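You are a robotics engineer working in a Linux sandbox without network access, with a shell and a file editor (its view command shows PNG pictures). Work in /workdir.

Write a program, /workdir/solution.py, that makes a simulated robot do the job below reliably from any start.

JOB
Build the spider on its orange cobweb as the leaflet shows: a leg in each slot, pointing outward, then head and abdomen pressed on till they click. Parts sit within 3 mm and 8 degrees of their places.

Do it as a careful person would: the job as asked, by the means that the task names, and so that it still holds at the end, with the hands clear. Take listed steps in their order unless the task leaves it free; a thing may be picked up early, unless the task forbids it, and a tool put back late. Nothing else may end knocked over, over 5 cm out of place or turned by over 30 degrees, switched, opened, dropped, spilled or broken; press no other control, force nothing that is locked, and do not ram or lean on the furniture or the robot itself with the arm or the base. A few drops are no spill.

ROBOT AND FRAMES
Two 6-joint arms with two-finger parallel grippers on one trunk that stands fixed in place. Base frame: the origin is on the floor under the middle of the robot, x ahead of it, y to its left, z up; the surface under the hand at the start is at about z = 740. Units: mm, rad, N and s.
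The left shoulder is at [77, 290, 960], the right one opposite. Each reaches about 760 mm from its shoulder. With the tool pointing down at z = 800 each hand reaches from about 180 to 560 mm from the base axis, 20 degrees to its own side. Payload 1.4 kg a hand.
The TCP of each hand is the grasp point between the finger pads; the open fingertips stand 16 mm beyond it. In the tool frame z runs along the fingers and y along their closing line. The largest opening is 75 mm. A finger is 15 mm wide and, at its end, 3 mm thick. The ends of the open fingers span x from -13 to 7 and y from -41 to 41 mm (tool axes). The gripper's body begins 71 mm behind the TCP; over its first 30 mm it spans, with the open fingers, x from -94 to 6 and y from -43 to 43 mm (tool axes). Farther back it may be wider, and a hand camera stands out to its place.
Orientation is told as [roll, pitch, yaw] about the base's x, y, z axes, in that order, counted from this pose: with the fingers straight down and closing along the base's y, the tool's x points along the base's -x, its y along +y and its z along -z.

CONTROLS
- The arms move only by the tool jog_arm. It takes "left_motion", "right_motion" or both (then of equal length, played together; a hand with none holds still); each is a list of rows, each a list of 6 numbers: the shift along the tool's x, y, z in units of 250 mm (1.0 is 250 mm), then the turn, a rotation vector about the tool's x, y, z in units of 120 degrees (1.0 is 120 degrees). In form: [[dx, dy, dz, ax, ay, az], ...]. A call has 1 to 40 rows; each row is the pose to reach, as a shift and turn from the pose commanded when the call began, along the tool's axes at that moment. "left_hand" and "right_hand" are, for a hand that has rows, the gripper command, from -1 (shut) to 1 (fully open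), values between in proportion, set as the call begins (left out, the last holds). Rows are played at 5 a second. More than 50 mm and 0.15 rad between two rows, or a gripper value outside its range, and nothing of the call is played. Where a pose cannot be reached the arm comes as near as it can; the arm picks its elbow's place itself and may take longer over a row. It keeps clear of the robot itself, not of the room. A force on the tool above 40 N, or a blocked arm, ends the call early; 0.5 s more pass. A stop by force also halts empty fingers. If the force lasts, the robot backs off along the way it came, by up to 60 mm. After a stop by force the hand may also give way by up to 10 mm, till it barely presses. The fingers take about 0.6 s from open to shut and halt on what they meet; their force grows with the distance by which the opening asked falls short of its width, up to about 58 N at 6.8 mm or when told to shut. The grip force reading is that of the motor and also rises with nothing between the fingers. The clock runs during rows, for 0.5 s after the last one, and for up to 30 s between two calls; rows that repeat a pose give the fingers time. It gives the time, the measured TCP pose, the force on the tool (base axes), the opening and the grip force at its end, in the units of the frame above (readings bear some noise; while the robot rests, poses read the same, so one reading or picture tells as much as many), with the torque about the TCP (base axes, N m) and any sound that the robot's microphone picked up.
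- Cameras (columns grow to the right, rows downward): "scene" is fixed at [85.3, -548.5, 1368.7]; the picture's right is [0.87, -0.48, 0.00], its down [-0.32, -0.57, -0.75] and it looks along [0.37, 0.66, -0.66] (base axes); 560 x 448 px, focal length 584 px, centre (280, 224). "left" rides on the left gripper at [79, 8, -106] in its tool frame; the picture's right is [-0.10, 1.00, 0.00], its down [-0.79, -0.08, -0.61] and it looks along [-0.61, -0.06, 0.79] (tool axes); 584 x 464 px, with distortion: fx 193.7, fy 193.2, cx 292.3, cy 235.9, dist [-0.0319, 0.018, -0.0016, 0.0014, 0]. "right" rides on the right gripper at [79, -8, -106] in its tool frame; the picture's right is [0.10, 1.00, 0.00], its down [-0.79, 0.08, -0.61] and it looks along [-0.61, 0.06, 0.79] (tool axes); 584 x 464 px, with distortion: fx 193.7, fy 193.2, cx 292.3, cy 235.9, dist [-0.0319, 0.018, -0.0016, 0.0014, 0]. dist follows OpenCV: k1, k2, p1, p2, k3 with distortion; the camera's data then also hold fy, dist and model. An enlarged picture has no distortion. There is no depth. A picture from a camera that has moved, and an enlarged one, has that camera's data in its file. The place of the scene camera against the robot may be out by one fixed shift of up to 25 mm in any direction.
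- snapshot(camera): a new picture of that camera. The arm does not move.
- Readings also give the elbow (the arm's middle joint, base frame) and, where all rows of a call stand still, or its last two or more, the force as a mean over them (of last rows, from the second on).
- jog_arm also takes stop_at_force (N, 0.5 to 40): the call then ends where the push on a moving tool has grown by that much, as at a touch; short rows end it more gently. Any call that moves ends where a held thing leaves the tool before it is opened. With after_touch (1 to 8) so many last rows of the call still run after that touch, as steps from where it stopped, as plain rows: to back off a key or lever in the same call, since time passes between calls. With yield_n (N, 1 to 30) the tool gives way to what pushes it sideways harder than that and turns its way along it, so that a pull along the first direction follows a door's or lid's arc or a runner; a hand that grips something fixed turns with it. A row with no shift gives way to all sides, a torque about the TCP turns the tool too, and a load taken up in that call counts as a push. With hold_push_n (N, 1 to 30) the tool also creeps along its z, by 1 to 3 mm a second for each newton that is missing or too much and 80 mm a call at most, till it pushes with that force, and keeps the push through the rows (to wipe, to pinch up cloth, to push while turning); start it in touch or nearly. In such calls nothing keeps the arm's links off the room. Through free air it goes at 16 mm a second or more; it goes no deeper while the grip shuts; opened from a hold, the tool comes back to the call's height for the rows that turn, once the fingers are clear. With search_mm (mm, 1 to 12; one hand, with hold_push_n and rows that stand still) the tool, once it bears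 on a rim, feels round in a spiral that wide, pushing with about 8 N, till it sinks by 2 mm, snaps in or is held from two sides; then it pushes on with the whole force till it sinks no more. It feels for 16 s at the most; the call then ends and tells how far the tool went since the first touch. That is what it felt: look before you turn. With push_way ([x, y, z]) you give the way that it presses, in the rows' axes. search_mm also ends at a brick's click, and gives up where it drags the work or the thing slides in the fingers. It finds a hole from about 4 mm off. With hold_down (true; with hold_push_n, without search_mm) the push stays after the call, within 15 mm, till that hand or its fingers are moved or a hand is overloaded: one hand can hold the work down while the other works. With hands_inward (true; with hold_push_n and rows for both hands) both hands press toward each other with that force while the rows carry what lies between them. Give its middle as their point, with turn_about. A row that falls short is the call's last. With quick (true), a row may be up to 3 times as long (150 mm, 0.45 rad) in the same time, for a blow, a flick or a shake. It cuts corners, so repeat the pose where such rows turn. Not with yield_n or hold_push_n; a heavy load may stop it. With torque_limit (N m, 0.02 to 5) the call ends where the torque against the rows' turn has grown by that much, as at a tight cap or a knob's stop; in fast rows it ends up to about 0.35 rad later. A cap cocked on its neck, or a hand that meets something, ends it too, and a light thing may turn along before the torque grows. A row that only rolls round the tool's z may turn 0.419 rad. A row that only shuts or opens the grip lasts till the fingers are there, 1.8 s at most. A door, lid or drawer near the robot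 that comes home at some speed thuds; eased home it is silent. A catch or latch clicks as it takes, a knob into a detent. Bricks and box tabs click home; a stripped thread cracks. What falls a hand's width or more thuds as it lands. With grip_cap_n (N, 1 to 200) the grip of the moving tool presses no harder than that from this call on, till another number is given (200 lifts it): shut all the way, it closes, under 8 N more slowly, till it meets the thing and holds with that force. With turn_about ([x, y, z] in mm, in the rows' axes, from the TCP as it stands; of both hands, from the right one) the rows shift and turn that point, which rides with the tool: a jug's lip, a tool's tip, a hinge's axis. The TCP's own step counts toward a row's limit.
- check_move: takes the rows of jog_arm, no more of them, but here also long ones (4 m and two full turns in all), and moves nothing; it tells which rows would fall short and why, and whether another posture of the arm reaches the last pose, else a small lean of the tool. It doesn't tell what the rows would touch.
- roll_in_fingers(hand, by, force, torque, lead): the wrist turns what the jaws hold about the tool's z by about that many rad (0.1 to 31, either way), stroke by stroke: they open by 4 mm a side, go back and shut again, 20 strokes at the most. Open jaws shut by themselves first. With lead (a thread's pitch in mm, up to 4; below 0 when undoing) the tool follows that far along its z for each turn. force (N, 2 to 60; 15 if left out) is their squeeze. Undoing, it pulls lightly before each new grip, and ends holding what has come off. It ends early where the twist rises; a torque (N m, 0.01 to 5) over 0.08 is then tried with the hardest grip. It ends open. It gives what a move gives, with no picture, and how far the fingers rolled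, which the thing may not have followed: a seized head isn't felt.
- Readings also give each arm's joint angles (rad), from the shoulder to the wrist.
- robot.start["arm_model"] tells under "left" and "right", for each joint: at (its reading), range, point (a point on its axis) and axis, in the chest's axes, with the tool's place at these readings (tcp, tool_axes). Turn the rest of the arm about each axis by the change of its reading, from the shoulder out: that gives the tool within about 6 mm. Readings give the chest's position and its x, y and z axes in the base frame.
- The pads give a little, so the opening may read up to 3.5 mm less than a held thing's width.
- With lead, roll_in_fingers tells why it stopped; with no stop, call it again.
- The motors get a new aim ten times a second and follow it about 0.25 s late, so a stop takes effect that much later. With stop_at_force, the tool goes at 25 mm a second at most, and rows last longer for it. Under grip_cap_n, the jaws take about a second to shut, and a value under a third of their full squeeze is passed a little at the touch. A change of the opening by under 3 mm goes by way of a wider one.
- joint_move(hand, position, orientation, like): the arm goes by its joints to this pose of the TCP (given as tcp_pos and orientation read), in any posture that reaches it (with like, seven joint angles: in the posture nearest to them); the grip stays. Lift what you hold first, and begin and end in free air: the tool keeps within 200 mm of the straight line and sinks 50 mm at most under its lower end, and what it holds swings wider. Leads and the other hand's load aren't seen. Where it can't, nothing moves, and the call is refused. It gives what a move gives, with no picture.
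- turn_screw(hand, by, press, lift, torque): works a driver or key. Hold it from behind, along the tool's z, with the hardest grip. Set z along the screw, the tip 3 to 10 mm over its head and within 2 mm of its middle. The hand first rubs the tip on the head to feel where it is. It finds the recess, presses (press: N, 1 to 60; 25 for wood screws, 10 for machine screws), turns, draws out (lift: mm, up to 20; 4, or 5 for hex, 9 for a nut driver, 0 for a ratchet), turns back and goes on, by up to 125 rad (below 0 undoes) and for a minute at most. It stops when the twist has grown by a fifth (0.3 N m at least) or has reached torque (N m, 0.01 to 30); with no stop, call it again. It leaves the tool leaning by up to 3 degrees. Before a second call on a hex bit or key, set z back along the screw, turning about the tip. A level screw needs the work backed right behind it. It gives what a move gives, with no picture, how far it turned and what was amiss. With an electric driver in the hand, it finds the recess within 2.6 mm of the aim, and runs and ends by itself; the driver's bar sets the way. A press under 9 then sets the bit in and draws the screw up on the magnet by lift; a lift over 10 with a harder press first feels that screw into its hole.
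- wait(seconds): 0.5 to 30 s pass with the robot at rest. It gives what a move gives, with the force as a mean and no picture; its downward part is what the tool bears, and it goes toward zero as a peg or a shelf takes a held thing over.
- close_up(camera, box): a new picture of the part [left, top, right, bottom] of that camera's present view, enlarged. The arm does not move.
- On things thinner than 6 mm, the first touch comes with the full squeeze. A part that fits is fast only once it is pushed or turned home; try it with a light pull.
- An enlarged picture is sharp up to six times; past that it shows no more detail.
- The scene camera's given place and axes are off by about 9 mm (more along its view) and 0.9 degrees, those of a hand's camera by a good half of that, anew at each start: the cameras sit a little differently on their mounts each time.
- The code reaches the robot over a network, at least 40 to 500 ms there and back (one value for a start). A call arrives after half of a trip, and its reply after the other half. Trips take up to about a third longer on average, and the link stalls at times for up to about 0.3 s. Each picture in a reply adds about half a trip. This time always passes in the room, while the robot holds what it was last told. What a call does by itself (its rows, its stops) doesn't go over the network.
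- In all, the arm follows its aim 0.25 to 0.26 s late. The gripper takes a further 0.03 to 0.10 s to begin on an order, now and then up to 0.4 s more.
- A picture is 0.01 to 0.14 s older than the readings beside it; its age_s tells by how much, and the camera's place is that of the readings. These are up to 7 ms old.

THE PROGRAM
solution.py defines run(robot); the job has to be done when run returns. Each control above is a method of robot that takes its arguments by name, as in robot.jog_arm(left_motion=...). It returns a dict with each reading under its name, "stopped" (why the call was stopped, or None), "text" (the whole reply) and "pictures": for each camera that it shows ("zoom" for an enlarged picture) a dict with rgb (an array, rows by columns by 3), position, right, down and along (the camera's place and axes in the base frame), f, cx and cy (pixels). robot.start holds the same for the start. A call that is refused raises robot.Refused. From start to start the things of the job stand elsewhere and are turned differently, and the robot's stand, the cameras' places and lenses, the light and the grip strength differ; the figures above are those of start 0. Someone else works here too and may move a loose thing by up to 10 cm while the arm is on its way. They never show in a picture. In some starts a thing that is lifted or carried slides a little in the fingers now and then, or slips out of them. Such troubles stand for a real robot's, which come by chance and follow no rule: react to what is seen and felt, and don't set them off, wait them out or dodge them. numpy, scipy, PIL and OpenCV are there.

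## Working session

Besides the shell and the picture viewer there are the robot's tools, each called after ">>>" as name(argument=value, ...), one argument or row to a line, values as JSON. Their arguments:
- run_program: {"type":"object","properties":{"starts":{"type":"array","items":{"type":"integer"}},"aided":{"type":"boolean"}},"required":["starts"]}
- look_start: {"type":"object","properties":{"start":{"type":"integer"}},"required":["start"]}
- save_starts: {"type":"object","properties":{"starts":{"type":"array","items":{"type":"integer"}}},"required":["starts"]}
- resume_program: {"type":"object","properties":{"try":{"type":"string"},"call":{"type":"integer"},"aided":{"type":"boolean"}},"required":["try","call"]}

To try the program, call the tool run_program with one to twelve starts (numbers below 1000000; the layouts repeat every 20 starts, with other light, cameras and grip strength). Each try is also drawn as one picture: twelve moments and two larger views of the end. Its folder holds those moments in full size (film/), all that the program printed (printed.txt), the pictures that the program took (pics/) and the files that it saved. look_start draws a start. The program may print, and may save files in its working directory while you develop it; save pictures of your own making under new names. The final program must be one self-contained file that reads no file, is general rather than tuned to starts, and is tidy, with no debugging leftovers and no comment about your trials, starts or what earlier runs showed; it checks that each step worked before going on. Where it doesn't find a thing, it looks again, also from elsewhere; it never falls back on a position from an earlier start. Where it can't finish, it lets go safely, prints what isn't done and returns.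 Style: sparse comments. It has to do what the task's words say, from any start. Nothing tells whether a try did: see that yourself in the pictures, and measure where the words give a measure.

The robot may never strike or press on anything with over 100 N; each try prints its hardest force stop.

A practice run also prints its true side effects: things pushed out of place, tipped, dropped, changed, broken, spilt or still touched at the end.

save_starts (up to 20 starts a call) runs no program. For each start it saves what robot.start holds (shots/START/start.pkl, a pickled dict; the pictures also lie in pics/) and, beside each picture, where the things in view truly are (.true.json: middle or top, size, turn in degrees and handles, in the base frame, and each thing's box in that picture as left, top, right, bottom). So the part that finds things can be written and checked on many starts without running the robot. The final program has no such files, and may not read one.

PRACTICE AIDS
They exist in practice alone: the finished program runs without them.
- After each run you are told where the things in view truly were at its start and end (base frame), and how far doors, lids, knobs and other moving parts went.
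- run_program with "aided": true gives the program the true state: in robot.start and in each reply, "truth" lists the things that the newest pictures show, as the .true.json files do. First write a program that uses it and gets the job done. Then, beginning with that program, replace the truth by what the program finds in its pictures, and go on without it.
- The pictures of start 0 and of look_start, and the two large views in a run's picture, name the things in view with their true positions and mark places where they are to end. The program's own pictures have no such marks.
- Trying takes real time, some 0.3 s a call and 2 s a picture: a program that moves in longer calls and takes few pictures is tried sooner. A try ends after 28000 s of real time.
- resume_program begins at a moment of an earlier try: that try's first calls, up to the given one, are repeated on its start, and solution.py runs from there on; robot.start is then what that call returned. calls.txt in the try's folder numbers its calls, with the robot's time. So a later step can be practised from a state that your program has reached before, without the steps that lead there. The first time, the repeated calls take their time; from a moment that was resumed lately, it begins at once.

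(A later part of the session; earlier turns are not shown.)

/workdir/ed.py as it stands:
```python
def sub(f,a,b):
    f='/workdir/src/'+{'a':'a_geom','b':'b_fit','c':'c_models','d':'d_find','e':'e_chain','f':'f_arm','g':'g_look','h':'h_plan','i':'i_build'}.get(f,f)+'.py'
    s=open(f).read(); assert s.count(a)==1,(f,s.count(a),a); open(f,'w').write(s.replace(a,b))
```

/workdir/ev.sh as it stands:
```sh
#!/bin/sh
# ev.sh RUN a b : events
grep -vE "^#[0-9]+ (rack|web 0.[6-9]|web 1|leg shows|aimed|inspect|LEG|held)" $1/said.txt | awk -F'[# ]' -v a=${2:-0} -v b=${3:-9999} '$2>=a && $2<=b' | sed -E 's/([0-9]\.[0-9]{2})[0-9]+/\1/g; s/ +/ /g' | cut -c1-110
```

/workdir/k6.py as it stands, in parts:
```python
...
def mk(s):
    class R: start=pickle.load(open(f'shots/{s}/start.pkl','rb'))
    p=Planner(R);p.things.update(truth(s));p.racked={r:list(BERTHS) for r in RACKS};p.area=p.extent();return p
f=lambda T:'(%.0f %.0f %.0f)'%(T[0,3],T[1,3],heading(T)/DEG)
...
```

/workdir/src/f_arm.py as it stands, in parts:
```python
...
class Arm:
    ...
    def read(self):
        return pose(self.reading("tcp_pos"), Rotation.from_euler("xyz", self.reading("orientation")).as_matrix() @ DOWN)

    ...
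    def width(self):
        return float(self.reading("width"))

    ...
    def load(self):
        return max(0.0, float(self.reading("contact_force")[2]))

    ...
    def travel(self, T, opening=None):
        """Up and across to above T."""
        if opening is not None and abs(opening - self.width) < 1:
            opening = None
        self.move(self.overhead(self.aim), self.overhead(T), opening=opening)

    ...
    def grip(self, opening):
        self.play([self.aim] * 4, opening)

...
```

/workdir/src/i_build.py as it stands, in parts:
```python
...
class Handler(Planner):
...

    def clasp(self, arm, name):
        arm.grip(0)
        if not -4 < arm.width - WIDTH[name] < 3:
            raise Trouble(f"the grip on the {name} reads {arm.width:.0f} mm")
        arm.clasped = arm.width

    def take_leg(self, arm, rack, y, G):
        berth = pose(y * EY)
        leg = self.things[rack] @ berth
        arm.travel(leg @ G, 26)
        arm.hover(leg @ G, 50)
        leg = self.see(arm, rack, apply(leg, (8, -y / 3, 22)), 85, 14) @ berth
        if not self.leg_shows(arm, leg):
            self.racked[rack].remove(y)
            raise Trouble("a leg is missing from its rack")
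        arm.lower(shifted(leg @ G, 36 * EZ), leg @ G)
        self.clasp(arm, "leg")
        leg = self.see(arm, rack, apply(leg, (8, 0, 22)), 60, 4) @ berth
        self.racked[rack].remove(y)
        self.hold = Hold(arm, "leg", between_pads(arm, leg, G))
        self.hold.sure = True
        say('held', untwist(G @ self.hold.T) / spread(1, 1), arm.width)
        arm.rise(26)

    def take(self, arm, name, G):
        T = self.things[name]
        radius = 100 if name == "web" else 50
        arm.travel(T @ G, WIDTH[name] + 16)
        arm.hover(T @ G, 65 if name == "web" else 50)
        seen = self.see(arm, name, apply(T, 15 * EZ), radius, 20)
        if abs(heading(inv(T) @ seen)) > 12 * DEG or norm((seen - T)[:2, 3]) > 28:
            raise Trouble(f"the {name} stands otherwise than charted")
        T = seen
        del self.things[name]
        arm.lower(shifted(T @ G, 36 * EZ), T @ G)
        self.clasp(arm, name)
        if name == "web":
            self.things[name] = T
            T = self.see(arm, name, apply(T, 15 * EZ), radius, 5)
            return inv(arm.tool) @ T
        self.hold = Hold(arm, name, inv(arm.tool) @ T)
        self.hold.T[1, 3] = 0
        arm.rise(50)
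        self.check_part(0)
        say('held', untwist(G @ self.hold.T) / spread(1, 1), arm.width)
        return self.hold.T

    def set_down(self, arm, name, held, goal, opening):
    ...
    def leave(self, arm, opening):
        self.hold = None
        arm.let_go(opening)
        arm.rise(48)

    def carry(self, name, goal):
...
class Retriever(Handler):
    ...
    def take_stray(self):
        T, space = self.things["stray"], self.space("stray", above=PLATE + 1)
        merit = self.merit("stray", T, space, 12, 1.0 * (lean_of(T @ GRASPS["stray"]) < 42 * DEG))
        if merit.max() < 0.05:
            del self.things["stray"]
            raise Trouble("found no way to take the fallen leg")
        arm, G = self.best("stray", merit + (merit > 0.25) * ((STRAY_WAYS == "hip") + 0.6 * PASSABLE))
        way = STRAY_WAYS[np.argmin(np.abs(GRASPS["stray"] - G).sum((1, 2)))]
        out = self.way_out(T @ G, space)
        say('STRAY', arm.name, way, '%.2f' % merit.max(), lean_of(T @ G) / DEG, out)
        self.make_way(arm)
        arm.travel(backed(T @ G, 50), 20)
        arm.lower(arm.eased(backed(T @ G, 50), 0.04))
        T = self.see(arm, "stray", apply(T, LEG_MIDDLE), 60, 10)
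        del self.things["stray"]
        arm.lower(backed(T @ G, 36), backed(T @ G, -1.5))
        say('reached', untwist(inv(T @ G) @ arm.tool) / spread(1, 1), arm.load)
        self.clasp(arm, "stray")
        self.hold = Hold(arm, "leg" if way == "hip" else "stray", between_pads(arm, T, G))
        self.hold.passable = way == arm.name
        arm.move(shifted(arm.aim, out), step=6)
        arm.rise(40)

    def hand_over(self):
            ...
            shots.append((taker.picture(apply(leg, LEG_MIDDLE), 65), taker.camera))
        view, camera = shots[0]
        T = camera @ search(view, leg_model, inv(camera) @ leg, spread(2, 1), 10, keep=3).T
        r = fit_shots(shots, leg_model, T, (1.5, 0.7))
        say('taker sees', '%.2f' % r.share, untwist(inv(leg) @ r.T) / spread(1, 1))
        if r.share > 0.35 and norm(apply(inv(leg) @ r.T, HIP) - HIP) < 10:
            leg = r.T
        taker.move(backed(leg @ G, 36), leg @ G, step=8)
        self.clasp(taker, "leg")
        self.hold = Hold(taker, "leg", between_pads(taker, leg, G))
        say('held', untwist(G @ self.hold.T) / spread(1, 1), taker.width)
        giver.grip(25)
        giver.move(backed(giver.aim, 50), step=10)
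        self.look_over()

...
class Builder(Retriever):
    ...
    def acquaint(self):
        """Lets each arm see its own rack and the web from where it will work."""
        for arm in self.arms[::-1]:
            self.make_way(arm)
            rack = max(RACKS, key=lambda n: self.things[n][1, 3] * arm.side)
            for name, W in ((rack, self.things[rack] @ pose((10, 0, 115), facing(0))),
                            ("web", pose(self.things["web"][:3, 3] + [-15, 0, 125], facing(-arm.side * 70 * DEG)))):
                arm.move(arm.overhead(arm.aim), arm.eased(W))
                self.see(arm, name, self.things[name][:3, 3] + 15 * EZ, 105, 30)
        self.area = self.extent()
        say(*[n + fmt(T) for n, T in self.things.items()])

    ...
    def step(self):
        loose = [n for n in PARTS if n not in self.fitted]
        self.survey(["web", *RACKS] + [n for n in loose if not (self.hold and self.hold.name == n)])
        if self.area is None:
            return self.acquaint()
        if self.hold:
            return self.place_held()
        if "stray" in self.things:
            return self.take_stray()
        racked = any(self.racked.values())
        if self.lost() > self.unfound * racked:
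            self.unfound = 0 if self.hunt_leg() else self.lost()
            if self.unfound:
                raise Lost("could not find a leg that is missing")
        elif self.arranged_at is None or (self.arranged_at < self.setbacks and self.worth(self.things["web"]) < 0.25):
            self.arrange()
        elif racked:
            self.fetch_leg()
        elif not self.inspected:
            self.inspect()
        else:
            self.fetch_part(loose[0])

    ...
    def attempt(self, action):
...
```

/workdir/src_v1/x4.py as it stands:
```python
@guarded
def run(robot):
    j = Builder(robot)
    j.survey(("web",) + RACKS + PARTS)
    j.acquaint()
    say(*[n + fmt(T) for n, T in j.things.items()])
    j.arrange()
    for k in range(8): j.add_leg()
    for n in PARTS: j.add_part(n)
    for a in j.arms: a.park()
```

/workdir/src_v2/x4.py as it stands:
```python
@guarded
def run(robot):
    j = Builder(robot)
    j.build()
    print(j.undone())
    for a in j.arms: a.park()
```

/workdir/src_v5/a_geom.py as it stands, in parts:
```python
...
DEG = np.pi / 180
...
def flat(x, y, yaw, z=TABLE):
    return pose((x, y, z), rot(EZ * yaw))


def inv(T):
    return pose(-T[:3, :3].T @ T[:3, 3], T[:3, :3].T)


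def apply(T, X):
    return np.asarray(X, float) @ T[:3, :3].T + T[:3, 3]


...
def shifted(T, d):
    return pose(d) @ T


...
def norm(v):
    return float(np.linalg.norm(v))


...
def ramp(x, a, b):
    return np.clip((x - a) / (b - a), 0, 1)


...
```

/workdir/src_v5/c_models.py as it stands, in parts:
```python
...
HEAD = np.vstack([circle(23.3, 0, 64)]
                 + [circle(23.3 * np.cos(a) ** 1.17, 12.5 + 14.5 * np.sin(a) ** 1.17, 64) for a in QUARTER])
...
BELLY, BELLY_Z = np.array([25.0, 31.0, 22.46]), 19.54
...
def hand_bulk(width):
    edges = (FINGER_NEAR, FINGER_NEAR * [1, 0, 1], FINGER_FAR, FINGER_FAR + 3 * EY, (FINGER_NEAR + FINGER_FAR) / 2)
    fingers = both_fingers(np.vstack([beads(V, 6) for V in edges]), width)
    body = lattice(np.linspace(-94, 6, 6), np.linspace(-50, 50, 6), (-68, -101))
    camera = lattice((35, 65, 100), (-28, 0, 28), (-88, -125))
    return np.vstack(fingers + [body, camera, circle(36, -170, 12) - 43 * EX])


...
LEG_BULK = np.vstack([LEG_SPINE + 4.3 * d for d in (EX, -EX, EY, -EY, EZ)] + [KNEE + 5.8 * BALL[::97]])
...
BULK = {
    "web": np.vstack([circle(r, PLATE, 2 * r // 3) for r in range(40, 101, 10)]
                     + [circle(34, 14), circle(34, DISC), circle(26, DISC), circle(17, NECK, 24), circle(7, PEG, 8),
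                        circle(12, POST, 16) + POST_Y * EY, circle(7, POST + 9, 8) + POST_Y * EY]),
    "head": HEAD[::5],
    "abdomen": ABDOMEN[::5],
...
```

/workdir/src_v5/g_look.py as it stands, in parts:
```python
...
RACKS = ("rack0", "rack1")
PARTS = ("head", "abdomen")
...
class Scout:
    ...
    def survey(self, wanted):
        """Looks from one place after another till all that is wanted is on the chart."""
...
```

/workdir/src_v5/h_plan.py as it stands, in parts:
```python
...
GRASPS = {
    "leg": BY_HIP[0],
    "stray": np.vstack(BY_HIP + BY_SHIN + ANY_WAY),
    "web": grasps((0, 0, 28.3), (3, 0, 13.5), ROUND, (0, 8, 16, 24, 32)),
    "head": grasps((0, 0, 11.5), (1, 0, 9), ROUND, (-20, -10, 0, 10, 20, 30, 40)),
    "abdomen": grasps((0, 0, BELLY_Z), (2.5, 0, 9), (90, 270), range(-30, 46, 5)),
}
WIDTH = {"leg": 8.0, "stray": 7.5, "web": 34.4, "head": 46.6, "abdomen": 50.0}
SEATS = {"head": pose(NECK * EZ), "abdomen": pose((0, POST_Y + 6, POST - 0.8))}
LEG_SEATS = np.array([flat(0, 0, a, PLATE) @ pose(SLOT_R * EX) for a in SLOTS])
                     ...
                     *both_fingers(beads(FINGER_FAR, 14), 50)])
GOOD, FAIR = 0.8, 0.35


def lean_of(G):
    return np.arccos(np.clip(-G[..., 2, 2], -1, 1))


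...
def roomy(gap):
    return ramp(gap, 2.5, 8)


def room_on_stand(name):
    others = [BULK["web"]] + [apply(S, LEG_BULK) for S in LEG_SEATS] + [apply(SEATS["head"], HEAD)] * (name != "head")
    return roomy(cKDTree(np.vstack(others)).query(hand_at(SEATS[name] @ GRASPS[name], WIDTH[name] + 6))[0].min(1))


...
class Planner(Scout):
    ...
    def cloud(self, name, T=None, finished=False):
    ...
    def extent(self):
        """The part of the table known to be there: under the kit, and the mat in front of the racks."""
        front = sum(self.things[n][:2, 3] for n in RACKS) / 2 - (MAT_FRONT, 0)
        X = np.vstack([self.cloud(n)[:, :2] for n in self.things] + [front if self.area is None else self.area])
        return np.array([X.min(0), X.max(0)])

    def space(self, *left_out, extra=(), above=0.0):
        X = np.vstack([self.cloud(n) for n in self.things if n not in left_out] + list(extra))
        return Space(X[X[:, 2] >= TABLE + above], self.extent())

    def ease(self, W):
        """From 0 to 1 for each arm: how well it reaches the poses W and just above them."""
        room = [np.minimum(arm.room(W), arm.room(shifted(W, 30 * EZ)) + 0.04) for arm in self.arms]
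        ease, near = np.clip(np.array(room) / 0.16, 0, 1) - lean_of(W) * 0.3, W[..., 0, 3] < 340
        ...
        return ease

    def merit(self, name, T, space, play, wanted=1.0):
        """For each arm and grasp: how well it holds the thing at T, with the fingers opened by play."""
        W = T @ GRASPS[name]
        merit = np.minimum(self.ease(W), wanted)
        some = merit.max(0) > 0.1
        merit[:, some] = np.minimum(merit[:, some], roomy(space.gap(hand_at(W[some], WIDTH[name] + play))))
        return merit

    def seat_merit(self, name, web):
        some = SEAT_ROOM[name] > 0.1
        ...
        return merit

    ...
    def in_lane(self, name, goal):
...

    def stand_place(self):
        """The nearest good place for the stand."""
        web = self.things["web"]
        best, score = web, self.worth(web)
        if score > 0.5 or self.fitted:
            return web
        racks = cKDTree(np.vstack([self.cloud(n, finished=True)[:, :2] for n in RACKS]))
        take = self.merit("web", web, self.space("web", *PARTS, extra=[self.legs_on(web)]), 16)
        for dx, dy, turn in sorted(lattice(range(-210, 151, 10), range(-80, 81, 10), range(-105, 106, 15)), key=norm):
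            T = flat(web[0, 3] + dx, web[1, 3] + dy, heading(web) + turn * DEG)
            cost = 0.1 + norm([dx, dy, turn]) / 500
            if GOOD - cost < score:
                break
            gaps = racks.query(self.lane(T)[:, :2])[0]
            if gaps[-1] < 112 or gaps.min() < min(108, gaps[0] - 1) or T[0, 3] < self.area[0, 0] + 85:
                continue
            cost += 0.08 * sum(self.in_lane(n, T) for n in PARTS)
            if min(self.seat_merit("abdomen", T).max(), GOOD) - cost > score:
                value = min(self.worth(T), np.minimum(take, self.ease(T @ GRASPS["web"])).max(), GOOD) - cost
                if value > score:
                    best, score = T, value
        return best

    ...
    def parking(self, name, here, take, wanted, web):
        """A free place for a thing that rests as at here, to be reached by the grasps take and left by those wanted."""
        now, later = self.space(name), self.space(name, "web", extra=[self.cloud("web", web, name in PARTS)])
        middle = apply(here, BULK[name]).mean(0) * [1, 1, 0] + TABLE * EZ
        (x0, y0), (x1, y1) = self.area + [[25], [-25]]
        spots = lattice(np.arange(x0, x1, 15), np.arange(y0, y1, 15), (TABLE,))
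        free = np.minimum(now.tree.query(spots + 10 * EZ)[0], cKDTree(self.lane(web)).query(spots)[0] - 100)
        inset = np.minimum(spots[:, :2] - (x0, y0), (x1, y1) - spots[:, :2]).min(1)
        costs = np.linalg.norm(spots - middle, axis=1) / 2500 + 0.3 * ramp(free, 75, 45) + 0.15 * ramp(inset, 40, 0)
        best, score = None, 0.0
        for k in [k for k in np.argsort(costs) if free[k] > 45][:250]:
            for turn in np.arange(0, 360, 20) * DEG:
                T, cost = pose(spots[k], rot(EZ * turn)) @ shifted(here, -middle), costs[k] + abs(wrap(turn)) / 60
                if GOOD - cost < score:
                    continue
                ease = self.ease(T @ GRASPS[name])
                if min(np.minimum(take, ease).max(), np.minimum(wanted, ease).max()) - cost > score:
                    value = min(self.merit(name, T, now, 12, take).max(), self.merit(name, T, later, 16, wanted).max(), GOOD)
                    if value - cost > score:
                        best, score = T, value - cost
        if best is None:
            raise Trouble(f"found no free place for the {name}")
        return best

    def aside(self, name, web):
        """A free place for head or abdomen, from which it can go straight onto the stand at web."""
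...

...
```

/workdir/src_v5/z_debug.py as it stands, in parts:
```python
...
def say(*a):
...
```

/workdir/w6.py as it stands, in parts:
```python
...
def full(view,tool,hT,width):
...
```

```bash
cd /workdir; cat > k9.py <<'EOF'
from k6 import *
import copy
def arranged(s):
    p=mk(s);w=p.things['web'];g=p.stand_place()
    if g is not w:
        for n in PARTS:
            if p.in_lane(n,g): p.things[n]=p.aside(n,g)
        p.things['web']=g
    return p
if __name__=='__main__':
    out={}
    for s in range(20):
        p=arranged(s);out[s]=(dict(p.things),p.area)
    pickle.dump(out,open('arr.pkl','wb'))
EOF
time python3 k9.py
cat > k10.py <<'EOF'
from k6 import *
A=pickle.load(open('arr.pkl','rb'))
rng=np.random.default_rng(1);bad=0;tot=0
for s in range(20):
    p=mk(s);p.things.update(A[s][0]);p.area=A[s][1];g=p.things['web']
    p.filled=list(range(8));p.racked={r:[] for r in RACKS}
    for n in PARTS:
        T0=p.things[n];res=[]
        k=0
        while k<40:
            a=rng.uniform(0,6.283);d=rng.uniform(40,100)
            T=shifted(T0,[d*np.cos(a),d*np.sin(a),0])
            if T[0,3]<212: continue
            if p.space(n).tree.query(p.cloud(n,T))[0].min()<6: continue
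            if np.hypot(*(T-g)[:2,3])<125: continue
            k+=1
            take=p.merit(n,T,p.space(n),16).max()
            m=p.merit(n,T,p.space(n),16,p.seat_merit(n,g)).max()
            tot+=1
            if take<0.3: bad+=1;res.append('%s %.2f'%(f(T),take))
        if res: print(s,n,f(T0),len(res),res[:5])
        del p.things[n];p.fitted.append(n)
print(bad,tot)
EOF
time python3 k10.py
```

```text
0 head (263 145 0) 1 ['(221 222 0) 0.08']
0 abdomen (223 -85 91) 3 ['(281 -79 91) 0.23', '(273 -74 91) 0.04', '(271 -71 91) 0.03']
1 head (603 5 117) 14 ['(643 22 117) 0.00', '(643 1 117) 0.00', '(644 24 117) 0.00', '(624 -32 117) 0.26', '(645 -73 117) 0.00']
1 abdomen (282 -8 138) 1 ['(217 -22 138) 0.00']
2 head (217 -222 11) 9 ['(234 -290 11) 0.09', '(231 -282 11) 0.09', '(280 -293 11) 0.15', '(229 -318 11) 0.07', '(278 -295 11) 0.01']
2 abdomen (552 -10 122) 15 ['(601 -92 122) 0.00', '(608 63 122) 0.03', '(595 -22 122) 0.00', '(593 -1 122) 0.01', '(640 16 122) 0.00']
3 abdomen (312 -52 -46) 2 ['(216 -25 -46) 0.00', '(218 -39 -46) 0.15']
5 head (293 250 -29) 1 ['(240 331 -29) 0.06']
5 abdomen (301 -103 -32) 8 ['(221 -101 -32) 0.00', '(265 -188 -32) 0.00', '(359 -175 -32) 0.00', '(319 -180 -32) 0.07', '(222 -144 -32) 0.00']
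6 abdomen (357 156 -131) 11 ['(312 222 -131) 0.00', '(375 224 -131) 0.00', '(324 226 -131) 0.00', '(301 218 -131) 0.00', '(338 252 -131) 0.00']
8 head (329 -214 174) 7 ['(318 -311 174) 0.08', '(378 -284 174) 0.11', '(352 -288 174) 0.09', '(304 -286 174) 0.09', '(360 -289 174) 0.08']
8 abdomen (346 193 116) 7 ['(324 253 116) 0.00', '(329 266 116) 0.00', '(394 277 116) 0.00', '(395 272 116) 0.00', '(305 247 116) 0.05']
9 abdomen (346 -156 -134) 2 ['(413 -200 -134) 0.19', '(416 -202 -134) 0.29']
10 abdomen (348 -205 21) 2 ['(372 -289 21) 0.03', '(387 -290 21) 0.03']
11 head (332 225 127) 4 ['(373 301 127) 0.09', '(386 302 127) 0.08', '(335 307 127) 0.08', '(376 313 127) 0.05']
11 abdomen (313 -113 -118) 2 ['(250 -176 -118) 0.00', '(239 -180 -118) 0.00']
12 head (481 189 -124) 13 ['(539 127 -124) 0.07', '(552 236 -124) 0.00', '(544 183 -124) 0.08', '(556 211 -124) 0.00', '(574 161 -124) 0.05']
12 abdomen (498 -206 -17) 18 ['(528 -179 -17) 0.00', '(448 -291 -17) 0.00', '(542 -214 -17) 0.00', '(542 -222 -17) 0.02', '(579 -180 -17) 0.07']
13 abdomen (366 -187 -110) 13 ['(407 -277 -110) 0.00', '(402 -258 -110) 0.00', '(429 -204 -110) 0.03', '(402 -266 -110) 0.00', '(402 -264 -110) 0.00']
16 abdomen (283 -119 1) 13 ['(212 -154 1) 0.00', '(246 -85 1) 0.00', '(339 -116 1) 0.00', '(231 -180 1) 0.00', '(221 -156 1) 0.00']
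17 abdomen (525 -197 156) 29 ['(601 -156 156) 0.00', '(555 -140 156) 0.00', '(498 -264 156) 0.27', '(521 -291 156) 0.02', '(532 -264 156) 0.05']
18 head (257 -135 89) 2 ['(219 -224 89) 0.10', '(273 -227 89) 0.00']
18 abdomen (276 -4 -135) 1 ['(213 -16 -135) 0.09']
19 abdomen (319 -181 -54) 8 ['(323 -238 -54) 0.00', '(337 -275 -54) 0.00', '(342 -273 -54) 0.00', '(287 -239 -54) 0.00', '(305 -262 -54) 0.00']
186 1600
real	1m22.306s
user	1m22.192s
sys	0m0.184s

real	0m53.491s
user	0m51.113s
sys	0m0.286s
```

View /workdir/start0/pics/000_scene.png

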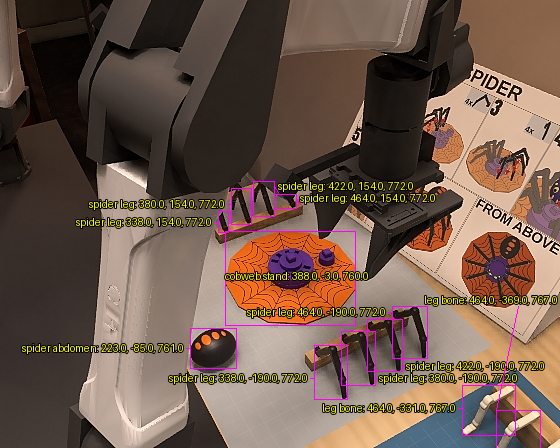

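```bash
cd /workdir; grep -lE "(head|abdomen|web) (is not where|stands otherwise)" runs/*/said.txt | wc -l; ls runs/*/said.txt | wc -l; for f in $(grep -lE "(head|abdomen|web) (is not where|stands otherwise)" runs/*/said.txt); do echo "$f $(grep -E "(head|abdomen|web) (is not where|stands otherwise)" $f | head -3 | tr '\n' ' ')"; done | cut -c1-170; cat replay.py
```

```text
27
121
runs/018_start16/said.txt #202 TROUBLE the head stands otherwise than charted 
runs/018_start21/said.txt #189 TROUBLE the head stands otherwise than charted 
runs/022_start1/said.txt #453 TROUBLE the web is not where it was #463 TROUBLE the web is not where it was 
runs/022_start5/said.txt #35 TROUBLE the web is not where it was #246 TROUBLE the web is not where it was 
runs/023_start4/said.txt #41 TROUBLE the abdomen stands otherwise than charted 
runs/023_start6/said.txt #432 TROUBLE the head is not where it was 
runs/023_start8/said.txt #442 TROUBLE the web is not where it was 
runs/025_start10/said.txt #177 TROUBLE the web is not where it was 
runs/026_start36/said.txt #425 TROUBLE the head stands otherwise than charted #452 TROUBLE the abdomen is not where it was 
runs/027_start46/said.txt #27 TROUBLE the head is not where it was 
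runs/028_start50/said.txt #211 TROUBLE the head is not where it was 
runs/028_start53/said.txt #28 TROUBLE the web is not where it was 
runs/028_start56/said.txt #251 TROUBLE the abdomen is not where it was 
runs/029_start59/said.txt #225 TROUBLE the web is not where it was  
runs/029_start61/said.txt #217 TROUBLE the head stands otherwise than charted  
runs/029_start67/said.txt #205 TROUBLE the head is not where it was  
runs/029_start68/said.txt #28 TROUBLE the abdomen is not where it was  
runs/030_start57/said.txt #256 TROUBLE the abdomen stands otherwise than charted  #260 TROUBLE the abdomen stands otherwise than charted  #264 TROUBLE the abdomen stands 
runs/030_start58/said.txt #217 TROUBLE the head is not where it was  #230 TROUBLE the head is not where it was  #244 TROUBLE the head is not where it was  
runs/030_start60/said.txt #267 TROUBLE the head is not where it was  #314 TROUBLE the head is not where it was  #404 TROUBLE the head is not where it was  
runs/030_start65/said.txt #216 TROUBLE the head is not where it was  
runs/032_start30/said.txt #209 TROUBLE the head is not where it was  #242 TROUBLE the abdomen is not where it was  
runs/033_start70/said.txt #209 TROUBLE the head stands otherwise than charted  #213 TROUBLE the head stands otherwise than charted  #241 TROUBLE the abdomen is not where 
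runs/033_start71/said.txt #225 TROUBLE the head is not where it was  
runs/033_start76/said.txt #229 TROUBLE the abdomen is not where it was  
runs/033_start79/said.txt #260 TROUBLE the web is not where it was  
runs/033_start80/said.txt #271 TROUBLE the abdomen is not where it was  
"""replay.py RUN [module]: runs the current solution.py on the logged replies of RUN"""
import pickle,glob,sys,json,os,numpy as np,cv2
class Done(BaseException): pass
class Replay:
    class Refused(Exception): pass
    def __init__(s,d,stop=None):
        s.start,s.log=pickle.load(open(d+'/log.pkl','rb'));s.k=0;s.stop=stop;s.d=d
        s.files=sorted(f for f in glob.glob(d+'/pics/*.png') if not os.path.basename(f).startswith('000'))
        s.start=dict(s.start,pictures={c:s.pic(d+f'/pics/000_{c}.png') for c in('left','right','scene')});s.n=0
    def pic(s,f):
        P=json.load(open(f[:-4]+'.json'));P['rgb']=cv2.imread(f)[...,::-1].copy();return P
    def __getattr__(s,c):
        def f(**a):
            if s.k>=len(s.log) or s.k==s.stop: raise Done()
            c0,a0,o=s.log[s.k];s.k+=1
            if c0!=c: print('DIVERGED at',s.k,c0,c);raise Done()
            if isinstance(o,str): raise s.Refused(o)
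            o=dict(o)
            if o.get('pictures'):
                (key,p),=o['pictures'].items();s.file=s.files[s.n];o['pictures']={key:dict(p,rgb=s.pic(s.file)['rgb'])};s.n+=1
            return o
        return f
def replay(d,stop=None,src=None,patch=None):
    G={'__name__':'sol'};exec(compile(open(src or d+'/solution.py').read(),'sol','exec'),G)
    if patch: patch(G)
    R=Replay(d,stop);J=[];init=G['Scout'].__init__
    def grab(self,r): J.append(self);init(self,r)
    G['Scout'].__init__=grab
    try: G['run'](R)
    except Done: pass
    return G,J[0],R
def picfile(d,k):
    st,log=pickle.load(open(d+'/log.pkl','rb'));files=sorted(f for f in glob.glob(d+'/pics/*.png') if not os.path.basename(f).startswith('000'))
    return files[sum(c[0] in('snapshot','close_up') for c in log[:k])-1]
if __name__=='__main__':
    if sys.argv[1]=='pic': print(*[picfile(sys.argv[2],int(k)) for k in sys.argv[3:]])
    else: replay(sys.argv[1],src='solution.py',patch=lambda G:G.update(ECHO=True))
```

```bash
cd /workdir; cat > w23.py <<'EOF'
import glob,re,pickle,numpy as np
for f in sorted(glob.glob('runs/*/said.txt')):
    if f[5:8] in('030',): continue
    said=open(f).read().split('\n')
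    st,log=pickle.load(open(f.replace('said.txt','log.pkl'),'rb'))
    for i,l in enumerate(said):
        m=re.match(r'#(\d+) TROUBLE the (head|abdomen) (is not where|stands otherwise)',l)
        if not m: continue
        k=int(m[1]);name=m[2]
        arm=[x.split()[3] for x in said[:i] if re.match(r'#\d+ (PART|CARRY)',x)][-1]
        a=np.array(log[k-1][2].get(arm+'_tcp_pos',log[k-2][2][arm+'_tcp_pos']))
        b=None
        for c,arg,o in log[k:]:
            if isinstance(o,str): continue
            for h in('left','right'):
                if arg.get(h+'_hand')==-1 and b is None: b=np.array(o[h+'_tcp_pos']),o[h+'_width']
        print(f[5:-9],name,m[3],a[:2].round(),'->',None if b is None else (b[0][:2].round(),b[1],np.linalg.norm((b[0]-a)[:2]).round()))
EOF
python3 w23.py; ./ev.sh runs/033_start70 200 260 | head -40
```

```text
018_start16 head stands otherwise [349. 117.] -> (array([340.,  96.]), 45.8, np.float64(23.0))
018_start21 head stands otherwise [607.  11.] -> (array([601.,   0.]), 45.6, np.float64(13.0))
023_start4 abdomen stands otherwise [358. -79.] -> (array([351., -79.]), 48.2, np.float64(7.0))
023_start6 head is not where [ 347. -167.] -> (array([ 291., -103.]), 45.7, np.float64(85.0))
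026_start36 head stands otherwise [348. 126.] -> (array([331.,  88.]), 45.5, np.float64(42.0))
026_start36 abdomen is not where [319. -77.] -> (array([284., -97.]), 48.1, np.float64(40.0))
027_start46 head is not where [348. -12.] -> (array([498., -21.]), 32.7, np.float64(151.0))
028_start50 head is not where [327. -39.] -> (array([345., -25.]), 45.7, np.float64(23.0))
028_start56 abdomen is not where [316. -98.] -> (array([ 277., -111.]), 48.3, np.float64(40.0))
029_start61 head stands otherwise [608.  11.] -> (array([601.,   2.]), 45.7, np.float64(11.0))
029_start67 head is not where [316.  36.] -> (array([306.,  99.]), 45.7, np.float64(63.0))
029_start68 abdomen is not where [386.  47.] -> (array([400., 103.]), 48.4, np.float64(58.0))
032_start30 head is not where [327. -43.] -> (array([346., -24.]), 45.7, np.float64(27.0))
032_start30 abdomen is not where [ 306. -246.] -> (array([ 346., -201.]), 48.3, np.float64(60.0))
033_start70 head stands otherwise [323. -66.] -> (array([346., -24.]), 45.3, np.float64(48.0))
033_start70 head stands otherwise [342. -52.] -> (array([346., -24.]), 45.3, np.float64(28.0))
033_start70 abdomen is not where [ 319. -218.] -> (array([ 333., -229.]), 48.2, np.float64(18.0))
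033_start71 head is not where [340. 213.] -> (array([402., 218.]), 45.2, np.float64(63.0))
033_start76 abdomen is not where [317. -82.] -> (array([ 283., -100.]), 48.0, np.float64(38.0))
033_start80 abdomen is not where [ 260. -124.] -> None
#205 PART head left 0.95 10
#209 head 0.53 80 [ 1.83 22.58 0.37 0.57 0.05 48.41]
#209 TROUBLE the head stands otherwise than charted 
#210 PART head left 0.95 10
#213 head 0.78 133 [ 0.42 0.94 -0.03 1.24 -0.26 -44.05]
#213 TROUBLE the head stands otherwise than charted 
#214 PART head right 0.74 20
#218 head 0.78 132 [-1.9 2.28 0.64 1.31 0.48 -0.13]
#222 in hand 0.76 91 [ 0.04 0.23 -0.23 -0.24 -0.16 0.27] 45.3
#224 in hand 0.76 89 [-0.58 -0.44 0.44 -0.19 0.11 -0.65] 45.3
#232 DOWN [-0.48 0.63 5.84 0.08 0.03 0.12] [-2.7 -0.2 6.6] False
#233 MORE 0.15 10.8
#234 PRESS 18 [ 0.25 2.23 -2.32 0.64 -0.38 0.15] [ 1.3 0.4 19. ] True
#238 CHECK 0.70 [-0.3 0.07 1.53 0.81 0.01 -0.83]
#238 PART abdomen right 0.84 30
#241 abdomen 0.02 3 [ 0.28 4.7 0. -0. -0. -80.03]
#241 TROUBLE the abdomen is not where it was 
#250 PART abdomen left 0.84 30
#254 abdomen 0.70 111 [-3.11 -0.06 -0.27 -0.88 0.5 1.01]
#258 in hand 0.77 92 [-0.05 2.21 0.91 0.19 0.26 -0.48] 48.2
#260 in hand 0.76 90 [ 0.08 0.83 0.19 -0.3 0.07 0.21] 48.2
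```

```bash
cd /workdir; python3 - <<'EOF'
s=open('k10.py').read()
s=s.replace("            k+=1\n","            k+=1;p.things[n]=T\n").replace("            if take<0.3: bad+=1;res.append('%s %.2f'%(f(T),take))","            if take<0.3: bad+=1;res.append('%s %.2f e%.2f'%(f(T),take,p.ease(T@GRASPS[n]).max()))\n            p.things[n]=T0")
open('k10.py','w').write(s)
EOF
time python3 k10.py
```

```text
0 abdomen (223 -85 91) 3 ['(281 -79 91) 0.23 e0.95', '(273 -74 91) 0.04 e0.92', '(271 -71 91) 0.03 e0.92']
1 head (603 5 117) 6 ['(643 1 117) 0.00 e0.00', '(674 -32 117) 0.00 e0.00', '(673 73 117) 0.00 e0.00', '(695 -27 117) 0.00 e0.00', '(653 -3 117) 0.00 e0.00']
1 abdomen (282 -8 138) 1 ['(217 -22 138) 0.00 e0.92']
3 abdomen (312 -52 -46) 2 ['(216 -25 -46) 0.00 e0.92', '(218 -39 -46) 0.15 e0.92']
5 abdomen (301 -103 -32) 3 ['(221 -101 -32) 0.00 e0.92', '(222 -144 -32) 0.00 e0.92', '(218 -88 -32) 0.00 e0.92']
9 abdomen (346 -156 -134) 2 ['(413 -200 -134) 0.19 e1.00', '(416 -202 -134) 0.29 e1.00']
13 abdomen (366 -187 -110) 4 ['(429 -204 -110) 0.03 e1.00', '(446 -206 -110) 0.10 e1.00', '(445 -202 -110) 0.03 e1.00', '(436 -205 -110) 0.08 e1.00']
16 abdomen (283 -119 1) 13 ['(212 -154 1) 0.00 e0.00', '(246 -85 1) 0.00 e0.92', '(339 -116 1) 0.00 e1.00', '(231 -180 1) 0.00 e0.84', '(221 -156 1) 0.00 e0.59']
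17 abdomen (525 -197 156) 1 ['(609 -207 156) 0.26 e0.84']
18 abdomen (276 -4 -135) 1 ['(213 -16 -135) 0.09 e0.92']
36 1600
real	0m51.070s
user	0m48.710s
sys	0m0.355s
```

```bash
cd /workdir; cat > w24.py <<'EOF'
import glob,re,pickle,numpy as np
from scipy.spatial.transform import Rotation as R
rows=[]
for f in sorted(glob.glob('runs/02[6-9]*/said.txt')+glob.glob('runs/03*/said.txt')):
    said=open(f).read().split('\n')
    st,log=pickle.load(open(f.replace('said.txt','log.pkl'),'rb'))
    cur=None
    for l in said:
        w=l.split()
        if len(w)<2: continue
        k=int(w[0][1:]) if w[0][0]=='#' and w[0][1:].isdigit() else None
        if w[1]=='PART': cur=dict(name=w[2],arm=w[3],m=w[4],lean=float(w[5]),k0=None,n=0)
        if cur is None: continue
        if w[1]=='aimed' and cur['k0'] is None: cur['k0']=k
        if w[1]=='PRESS': cur['k1']=k;cur['n']+=1
        if w[1]=='CHECK' and 'k1' in cur:
            a,b=log[cur['k0']-1][2],log[cur['k1']-1][2];h=cur['arm']
            d=np.array(b[h+'_tcp_pos'])-a[h+'_tcp_pos'];Ra,Rb=[R.from_euler('xyz',x[h+'_orientation']) for x in(a,b)]
            z=Ra.apply([0,0,-1]);sw=np.array(a[h+'_tcp_pos'][:2])-[77,290 if h=='left' else -290];sw/=np.linalg.norm(sw)
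            rows.append((cur['name'],round(np.degrees(np.arcsin(z[:2]@sw))),cur['lean'],f[5:8],f[14:-9],h,round(np.hypot(*d[:2]),1),round(np.degrees((Rb*Ra.inv()).magnitude()),1),cur['n'],round(np.linalg.norm(np.array(a[h+'_tcp_pos'][:2])-[77,290 if h=='left' else -290])),a[h+'_joint angles'][4]))
            cur=None
for r in sorted(rows): print(*r)
EOF
python3 w24.py | awk '{printf "%s | ", $0; if (NR%2==0) print ""}'
```

```text
head -4 10.0 033 78 left 1.0 0.2 1 451 1.105 | head -3 0.0 027 45 left 1.1 0.4 1 330 0.857 | 
head -3 0.0 029 65 left 1.5 0.5 1 346 0.789 | head -3 0.0 030 65 left 0.6 0.3 1 346 0.778 | 
head -2 0.0 033 72 left 0.3 0.4 1 398 1.005 | head -1 0.0 028 52 left 1.4 0.7 1 398 0.977 | 
head 0 0.0 029 58 left 0.8 0.5 1 450 0.976 | head 1 10.0 029 53 left 1.8 0.3 1 466 1.19 | 
head 1 10.0 033 73 left 2.2 0.3 1 469 1.222 | head 2 0.0 027 41 right 1.4 0.9 1 459 1.11 | 
head 2 0.0 029 61 right 1.0 0.8 1 452 1.07 | head 2 10.0 027 48 right 0.3 0.2 1 484 1.197 | 
head 3 10.0 027 46 left 1.3 0.2 1 452 1.08 | head 3 10.0 027 49 right 0.7 0.4 1 465 1.096 | 
head 5 10.0 028 47 left 0.6 0.1 1 481 1.114 | head 5 10.0 028 56 left 1.1 0.3 1 421 0.92 | 
head 5 10.0 029 66 right 0.4 0.3 1 450 0.983 | head 5 10.0 029 67 left 1.4 0.1 1 483 1.121 | 
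head 5 10.0 029 68 right 0.2 0.3 1 468 1.058 | head 6 10.0 027 44 left 0.6 0.0 1 475 1.056 | 
head 6 10.0 029 64 left 1.2 0.2 1 475 1.059 | head 7 10.0 026 14 left 0.8 0.4 1 456 0.96 | 
head 7 10.0 026 15 right 0.9 0.2 1 470 1.007 | head 7 10.0 028 55 right 1.4 0.1 1 467 1.012 | 
head 7 10.0 030 55 right 0.8 0.2 1 464 0.972 | head 7 10.0 033 75 right 0.8 0.1 1 467 1.004 | 
head 8 10.0 032 34 left 1.2 0.1 1 455 0.92 | head 8 10.0 033 74 left 1.6 0.2 1 455 0.911 | 
head 8 20.0 033 69 right 1.3 0.5 1 427 0.794 | head 9 10.0 028 54 left 1.2 0.3 1 451 0.878 | 
head 9 10.0 028 57 left 0.7 0.2 1 427 0.792 | head 9 10.0 030 57 left 0.8 0.1 1 427 0.784 | 
head 9 10.0 033 77 left 0.4 0.2 1 427 0.794 | head 10 10.0 028 51 left 0.8 0.2 1 477 0.939 | 
head 10 10.0 033 71 left 0.6 0.4 1 478 0.949 | head 13 20.0 033 70 right 2.1 0.6 1 497 0.895 | 
head 16 20.0 026 36 right 1.7 0.3 1 470 0.714 | head 16 20.0 028 50 right 1.6 0.5 1 498 0.792 | 
head 16 20.0 032 30 right 1.1 0.1 1 499 0.82 | head 17 20.0 026 23 left 1.3 0.3 1 514 0.838 | 
head 18 20.0 026 20 right 0.6 0.1 1 418 0.506 | head 18 20.0 029 63 left 1.9 0.5 1 512 0.784 | 
head 19 20.0 028 43 left 1.3 0.3 1 513 0.787 | head 20 30.0 033 76 left 3.1 1.5 1 447 0.494 | 
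head 20 40.0 029 62 right 3.8 1.7 1 408 0.414 | head 21 20.0 027 43 left 3.1 0.7 1 511 0.696 | 
head 21 40.0 027 42 right 4.6 1.8 1 405 0.377 | head 23 20.0 030 63 right 1.4 0.6 1 499 0.578 | 
head 27 30.0 029 60 right 2.6 0.7 1 418 0.225 | head 28 30.0 027 40 right 4.1 0.9 1 419 0.213 | 
head 28 30.0 033 80 right 2.1 0.6 1 421 0.232 | 
```

```bash
cd /workdir; cp -r src src_v6pre; python3 k6.py > k6_old.txt; cat k6_old.txt; cat ed.py; grep -n "WIDTH\|hand_at\|hand_bulk" src/[a-i]_*.py
```

```text
0 (388 -3 -93) 0.95 h0.74 a0.00 regrasp (223 -85 91) (261 -111 171) 0.95 1.3s
1 (449 -23 -85) 0.62 h0.00 regrasp (603 5 117) (296 -111 137) 0.80 a0.45 0.2s
2 (380 -22 -92) 0.95 h0.00 regrasp (217 -222 11) (246 -175 -69) 0.37 a-0.00 regrasp (552 -10 122) (531 -100 -178) 0.97 6.6s
3 (519 -20 89) -0.00 -> (449 -10 89) 0.81 carry 0.87 h0.95 a0.60 3.7s
4 (519 -22 -86) 0.00 -> (449 -12 -101) 0.85 head (373 24 -95) (346 129 -95) abdo (352 -88 -47) (346 -156 -47) carry 0.87 h0.95 a0.90 7.7s
5 (423 80 87) 0.00 -> (353 60 72) 0.81 carry 1.00 h0.80 a0.92 4.9s
6 (502 -20 -87) 0.00 -> (442 -10 -87) 0.90 head (336 -21 -61) (346 -156 -61) carry 0.92 h0.95 a0.82 4.0s
7 (525 -34 91) -0.00 -> (455 -4 91) 0.71 carry 0.87 h0.95 a0.67 11.2s
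8 (550 30 1) -0.00 -> (410 30 1) 0.85 abdo (378 30 116) (346 193 116) carry 0.87 h0.18 regrasp (329 -214 174) (361 -167 134) 0.95 a0.84 15.8s
9 (490 -26 -86) 0.00 -> (450 -6 -86) 0.87 abdo (320 -13 -134) (346 -156 -134) carry 1.00 h0.95 a0.87 2.4s
10 (527 -19 13) -0.00 -> (447 1 73) 0.91 head (350 -29 -42) (331 135 -42) carry 0.87 h0.95 a0.92 12.5s
11 (490 49 -92) 0.00 -> (420 39 -77) 0.80 carry 1.00 h0.18 regrasp (332 225 127) (338 194 87) 0.95 a0.95 2.7s
12 (370 23 -91) 0.95 h0.95 a0.95 0.0s
13 (481 -24 -97) -0.00 -> (451 -4 -97) 0.88 carry 1.00 h0.82 a0.90 0.6s
14 (501 50 -89) -0.00 -> (441 20 -89) 0.75 carry 1.00 h0.95 a0.23 regrasp (319 -60 -101) (343 -121 -101) 0.90 3.6s
15 (476 -7 -87) 0.33 -> (446 -7 -87) 0.90 abdo (318 -40 169) (338 -156 -151) carry 1.00 h0.43 a0.90 1.4s
16 (526 36 10) -0.00 -> (436 16 70) 0.87 head (342 85 58) (296 134 58) carry 0.88 h0.95 a1.00 15.2s
17 (388 0 -90) 0.95 h0.06 regrasp (232 93 -40) (261 -112 -60) 0.82 a0.00 regrasp (525 -197 156) (261 -112 176) 0.95 1.5s
18 (444 23 -101) 0.87 h0.69 a0.00 regrasp (276 -4 -135) (276 -31 -155) 0.90 0.2s
19 (453 34 -93) 0.27 -> (433 24 -78) 0.82 carry 1.00 h0.84 a0.48 0.6s
def sub(f,a,b):
    f='/workdir/src/'+{'a':'a_geom','b':'b_fit','c':'c_models','d':'d_find','e':'e_chain','f':'f_arm','g':'g_look','h':'h_plan','i':'i_build'}.get(f,f)+'.py'
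    s=open(f).read(); assert s.count(a)==1,(f,s.count(a),a); open(f,'w').write(s.replace(a,b))
src/c_models.py:263:def hand_bulk(width):
src/h_plan.py:25:FINGER_ENDS = np.vstack([hand_bulk(19) - mm * EZ for mm in (0, 3, 6)])
src/h_plan.py:44:WIDTH = {"leg": 8.0, "stray": 7.5, "web": 34.4, "head": 46.6, "abdomen": 50.0}
src/h_plan.py:57:def hand_at(W, opening):
src/h_plan.py:58:    return hand_bulk(opening) @ W[:, :3, :3].swapaxes(1, 2) + W[:, None, :3, 3]
src/h_plan.py:67:    return roomy(cKDTree(np.vstack(others)).query(hand_at(SEATS[name] @ GRASPS[name], WIDTH[name] + 6))[0].min(1))
src/h_plan.py:133:        merit[:, some] = np.minimum(merit[:, some], roomy(space.gap(hand_at(W[some], WIDTH[name] + play))))
src/h_plan.py:242:        X = np.vstack([apply(self.things["stray"], LEG_SPINE), apply(W, hand_bulk(8))])
src/i_build.py:112:        if not -4 < arm.width - WIDTH[name] < 3:
src/i_build.py:137:        arm.travel(T @ G, WIDTH[name] + 16)
src/i_build.py:186:        self.set_down(arm, name, held, goal, WIDTH[name] + 12)
src/i_build.py:192:        name, here, opening = hold.name if hold.name in PARTS else "stray", hold.place, WIDTH[hold.name] + 12
src/i_build.py:503:        self.leave(arm, WIDTH[name] + 6)
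```

```bash
cd /workdir; python3 - <<'EOF'
from ed import sub
sub('h','''(2.5, 0, 9), (90, 270), range(-30, 46, 5)),''','''(2.5, 0, 9), (90, 270, 0, 180), range(-30, 46, 5)),''')
sub('h','''"head": 46.6, "abdomen": 50.0}''','''"head": 46.6}''')
sub('h','''GOOD, FAIR = 0.8, 0.35
''','''SHUT, SPLAY = hand_bulk(0), hand_bulk(1) - hand_bulk(0)
GOOD, FAIR = 0.8, 0.35
''')
sub('h','''def hand_at(W, opening):
    return hand_bulk(opening) @ W[:, :3, :3].swapaxes(1, 2) + W[:, None, :3, 3]
''','''def girth(name, G):
    """How wide the thing is between the pads."""
    if name == "abdomen":
        return 2 * np.linalg.norm(BELLY * G[..., :3, 1], axis=-1)
    return np.full(G.shape[:-2], WIDTH[name])


def hand_at(W, openings):
    return (SHUT + np.minimum(openings, 75)[:, None, None] * SPLAY) @ W[:, :3, :3].swapaxes(1, 2) + W[:, None, :3, 3]
''')
sub('h','''    others = [BULK["web"]] + [apply(S, LEG_BULK) for S in LEG_SEATS] + [apply(SEATS["head"], HEAD)] * (name != "head")
    return roomy(cKDTree(np.vstack(others)).query(hand_at(SEATS[name] @ GRASPS[name], WIDTH[name] + 6))[0].min(1))
''','''    """How well each grasp suits pressing the part on: clear of the rest, across its width and not leaning far."""
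    others = [BULK["web"]] + [apply(S, LEG_BULK) for S in LEG_SEATS] + [apply(SEATS["head"], HEAD)] * (name != "head")
    G = GRASPS[name]
    gap = cKDTree(np.vstack(others)).query(hand_at(SEATS[name] @ G, girth(name, G) + 6))[0].min(1)
    return np.minimum(roomy(gap), ramp(lean_of(G), 42 * DEG, 22 * DEG)) * (girth(name, G) < 55)
''')
sub('h','''        W = T @ GRASPS[name]
        merit = np.minimum(self.ease(W), wanted)
        some = merit.max(0) > 0.1
        merit[:, some] = np.minimum(merit[:, some], roomy(space.gap(hand_at(W[some], WIDTH[name] + play))))
''','''        W, width = T @ GRASPS[name], girth(name, GRASPS[name])
        merit = np.minimum(np.minimum(self.ease(W), wanted), ramp(width, 75, 50))
        some = merit.max(0) > 0.1
        merit[:, some] = np.minimum(merit[:, some], roomy(space.gap(hand_at(W[some], width[some] + play))))
''')
sub('h','''        best, score = None, 0.0
        for k in [k''','''        best, score, cap = None, -np.inf, min(GOOD, np.max(take))
        for k in [k''')
sub('h','''                if GOOD - cost < score:
                    continue
                ease = self.ease(T @ GRASPS[name])
                if min(np.minimum(take, ease).max(), np.minimum(wanted, ease).max()) - cost > score:
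                    value = min(self.merit(name, T, now, 12, take).max(), self.merit(name, T, later, 16, wanted).max(), GOOD)
                    if value - cost > score:
                        best, score = T, value - cost
''','''                needed = max(0.1, score + cost)
                if cap <= needed:
                    continue
                ease = self.ease(T @ GRASPS[name])
                if min(np.minimum(take, ease).max(), np.minimum(wanted, ease).max()) > needed:
                    put, retake = self.merit(name, T, now, 12, take), self.merit(name, T, later, 16, wanted)
                    value = min(put.max(), retake.max(), GOOD)
                    if value > needed:
                        best, score = T, value - cost
''')
sub('i','''    def clasp(self, arm, name):
        arm.grip(0)
        if not -4 < arm.width - WIDTH[name] < 3:''','''    def clasp(self, arm, name, G):
        arm.grip(0)
        if not -4 < arm.width - girth(name, G) < 3:''')
sub('i','''        self.clasp(arm, "leg")
''','''        self.clasp(arm, "leg", G)
''')
sub('i','''self.clasp(taker, "leg")''','''self.clasp(taker, "leg", G)''')
sub('i','''self.clasp(arm, "stray")''','''self.clasp(arm, "stray", G)''')
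sub('i','''self.clasp(arm, name)
''','''self.clasp(arm, name, G)
''')
sub('i','''arm.travel(T @ G, WIDTH[name] + 16)''','''arm.travel(T @ G, min(girth(name, G) + 16, 75))''')
sub('i','''self.set_down(arm, name, held, goal, WIDTH[name] + 12)''','''self.set_down(arm, name, held, goal, girth(name, G) + 12)''')
sub('i','''        name, here, opening = hold.name if hold.name in PARTS else "stray", hold.place, WIDTH[hold.name] + 12
''','''        name, here = hold.name if hold.name in PARTS else "stray", hold.place
        opening = girth(hold.name, inv(hold.T)) + 12
''')
sub('i','''self.leave(arm, WIDTH[name] + 6)''','''self.leave(arm, girth(name, inv(self.hold.T)) + 6)''')
sub('i','''        self.area = self.extent()
        say(''','''        self.survey(PARTS)
        self.area = self.extent()
        say(''')
sub('i','''        loose = [n for n in PARTS if n not in self.fitted]
        self.survey(["web", *RACKS] + [n for n in loose if not (self.hold and self.hold.name == n)])
        if self.area is None:
            return self.acquaint()
''','''        self.survey(["web", *RACKS])
        if self.area is None:
            return self.acquaint()
        loose = [n for n in PARTS if n not in self.fitted]
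        self.survey([n for n in loose if not (self.hold and self.hold.name == n)])
''')
EOF
python3 k6.py > k6_new.txt; diff k6_old.txt k6_new.txt | grep '^>' | cut -c3-; python3 k10.py
```

```text
0 (388 -3 -93) 0.95 h0.60 a0.00 regrasp (223 -85 91) (261 -111 171) 0.95 0.4s
2 (380 -22 -92) 0.95 h0.00 regrasp (217 -222 11) (246 -175 -69) 0.37 a0.00 regrasp (552 -10 122) (531 -100 -178) 0.97 0.5s
3 (519 -20 89) -0.00 -> (449 -20 74) 0.85 carry 0.87 h0.95 a0.70 3.7s
4 (519 -22 -86) 0.00 -> (449 -12 -101) 0.85 head (373 24 -95) (346 129 -95) abdo (352 -88 -47) (346 -156 -47) carry 0.87 h0.95 a0.90 7.1s
5 (423 80 87) 0.00 -> (353 60 72) 0.81 carry 1.00 h0.80 a0.92 4.7s
6 (502 -20 -87) 0.00 -> (442 -10 -87) 0.90 head (336 -21 -61) (346 -156 -61) carry 0.92 h0.95 a0.82 4.2s
7 (525 -34 91) -0.00 -> (445 -4 76) 0.85 abdo (329 -79 -38) (346 -156 22) carry 0.87 h0.95 a0.85 10.0s
8 (550 30 1) -0.00 -> (410 30 1) 0.85 abdo (378 30 116) (346 193 136) carry 0.87 h0.18 regrasp (329 -214 174) (361 -167 134) 0.95 a0.90 15.7s
9 (490 -26 -86) 0.00 -> (450 -6 -86) 0.87 abdo (320 -13 -134) (346 -156 -134) carry 1.00 h0.95 a0.87 2.8s
10 (527 -19 13) -0.00 -> (447 1 73) 0.91 head (350 -29 -42) (331 135 -42) carry 0.87 h0.95 a0.92 12.9s
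11 (490 49 -92) 0.00 -> (420 39 -77) 0.80 carry 1.00 h0.18 regrasp (332 225 127) (338 194 87) 0.95 a0.95 3.3s
13 (481 -24 -97) -0.00 -> (451 -4 -97) 0.88 carry 1.00 h0.82 a0.90 0.9s
14 (501 50 -89) -0.00 -> (441 20 -89) 0.75 carry 1.00 h0.95 a0.23 regrasp (319 -60 -101) (343 -121 -101) 0.90 5.2s
15 (476 -7 -87) 0.33 -> (446 -7 -87) 0.90 abdo (318 -40 169) (338 -156 -151) carry 1.00 h0.43 a0.90 2.1s
16 (526 36 10) -0.00 -> (436 16 70) 0.87 head (342 85 58) (296 134 58) carry 0.88 h0.95 a1.00 16.4s
17 (388 0 -90) 0.95 h0.06 regrasp (232 93 -40) (261 -112 -60) 0.82 a0.00 regrasp (525 -197 156) (261 -112 176) 0.95 2.1s
18 (444 23 -101) 0.87 h0.69 a0.00 regrasp (276 -4 -135) (276 -31 -155) 0.90 0.3s
19 (453 34 -93) 0.27 -> (433 24 -78) 0.82 carry 1.00 h0.60 a0.48 0.6s
1 head (603 5 117) 6 ['(643 1 117) 0.00 e0.00', '(674 -32 117) 0.00 e0.00', '(673 73 117) 0.00 e0.00', '(695 -27 117) 0.00 e0.00', '(653 -3 117) 0.00 e0.00']
1 abdomen (282 -8 138) 1 ['(217 -22 138) 0.02 e0.92']
3 abdomen (312 -52 -46) 2 ['(216 -25 -46) 0.00 e0.92', '(218 -39 -46) 0.15 e0.92']
18 abdomen (276 -4 -135) 1 ['(213 -16 -135) 0.09 e0.92']
10 1600
```

```bash
cd /workdir; cat src/x4.py; cat > src/x11.py <<'EOF'

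@guarded
def run(robot):
    b = Builder(robot)
    while b.area is None and b.setbacks < 5:
        b.attempt(b.step)
    web = b.things["web"]
    for spot in ((222, -36, 169), (225, 60, 10)):
        b.attempt(lambda: b.survey(["abdomen"]))
        b.attempt(lambda: b.carry("abdomen", flat(spot[0], spot[1], spot[2] * DEG)))
        b.things.pop("abdomen", None)
        b.attempt(lambda: b.survey(["abdomen"]))
        b.attempt(lambda: b.carry("abdomen", b.aside("abdomen", web)))
    for arm in b.arms:
        b.attempt(arm.park)
EOF
./build.sh x11
```

```text
@guarded
def run(robot):
    j = Builder(robot)
    j.build()
    print(j.undone())
2130 solution.py
```

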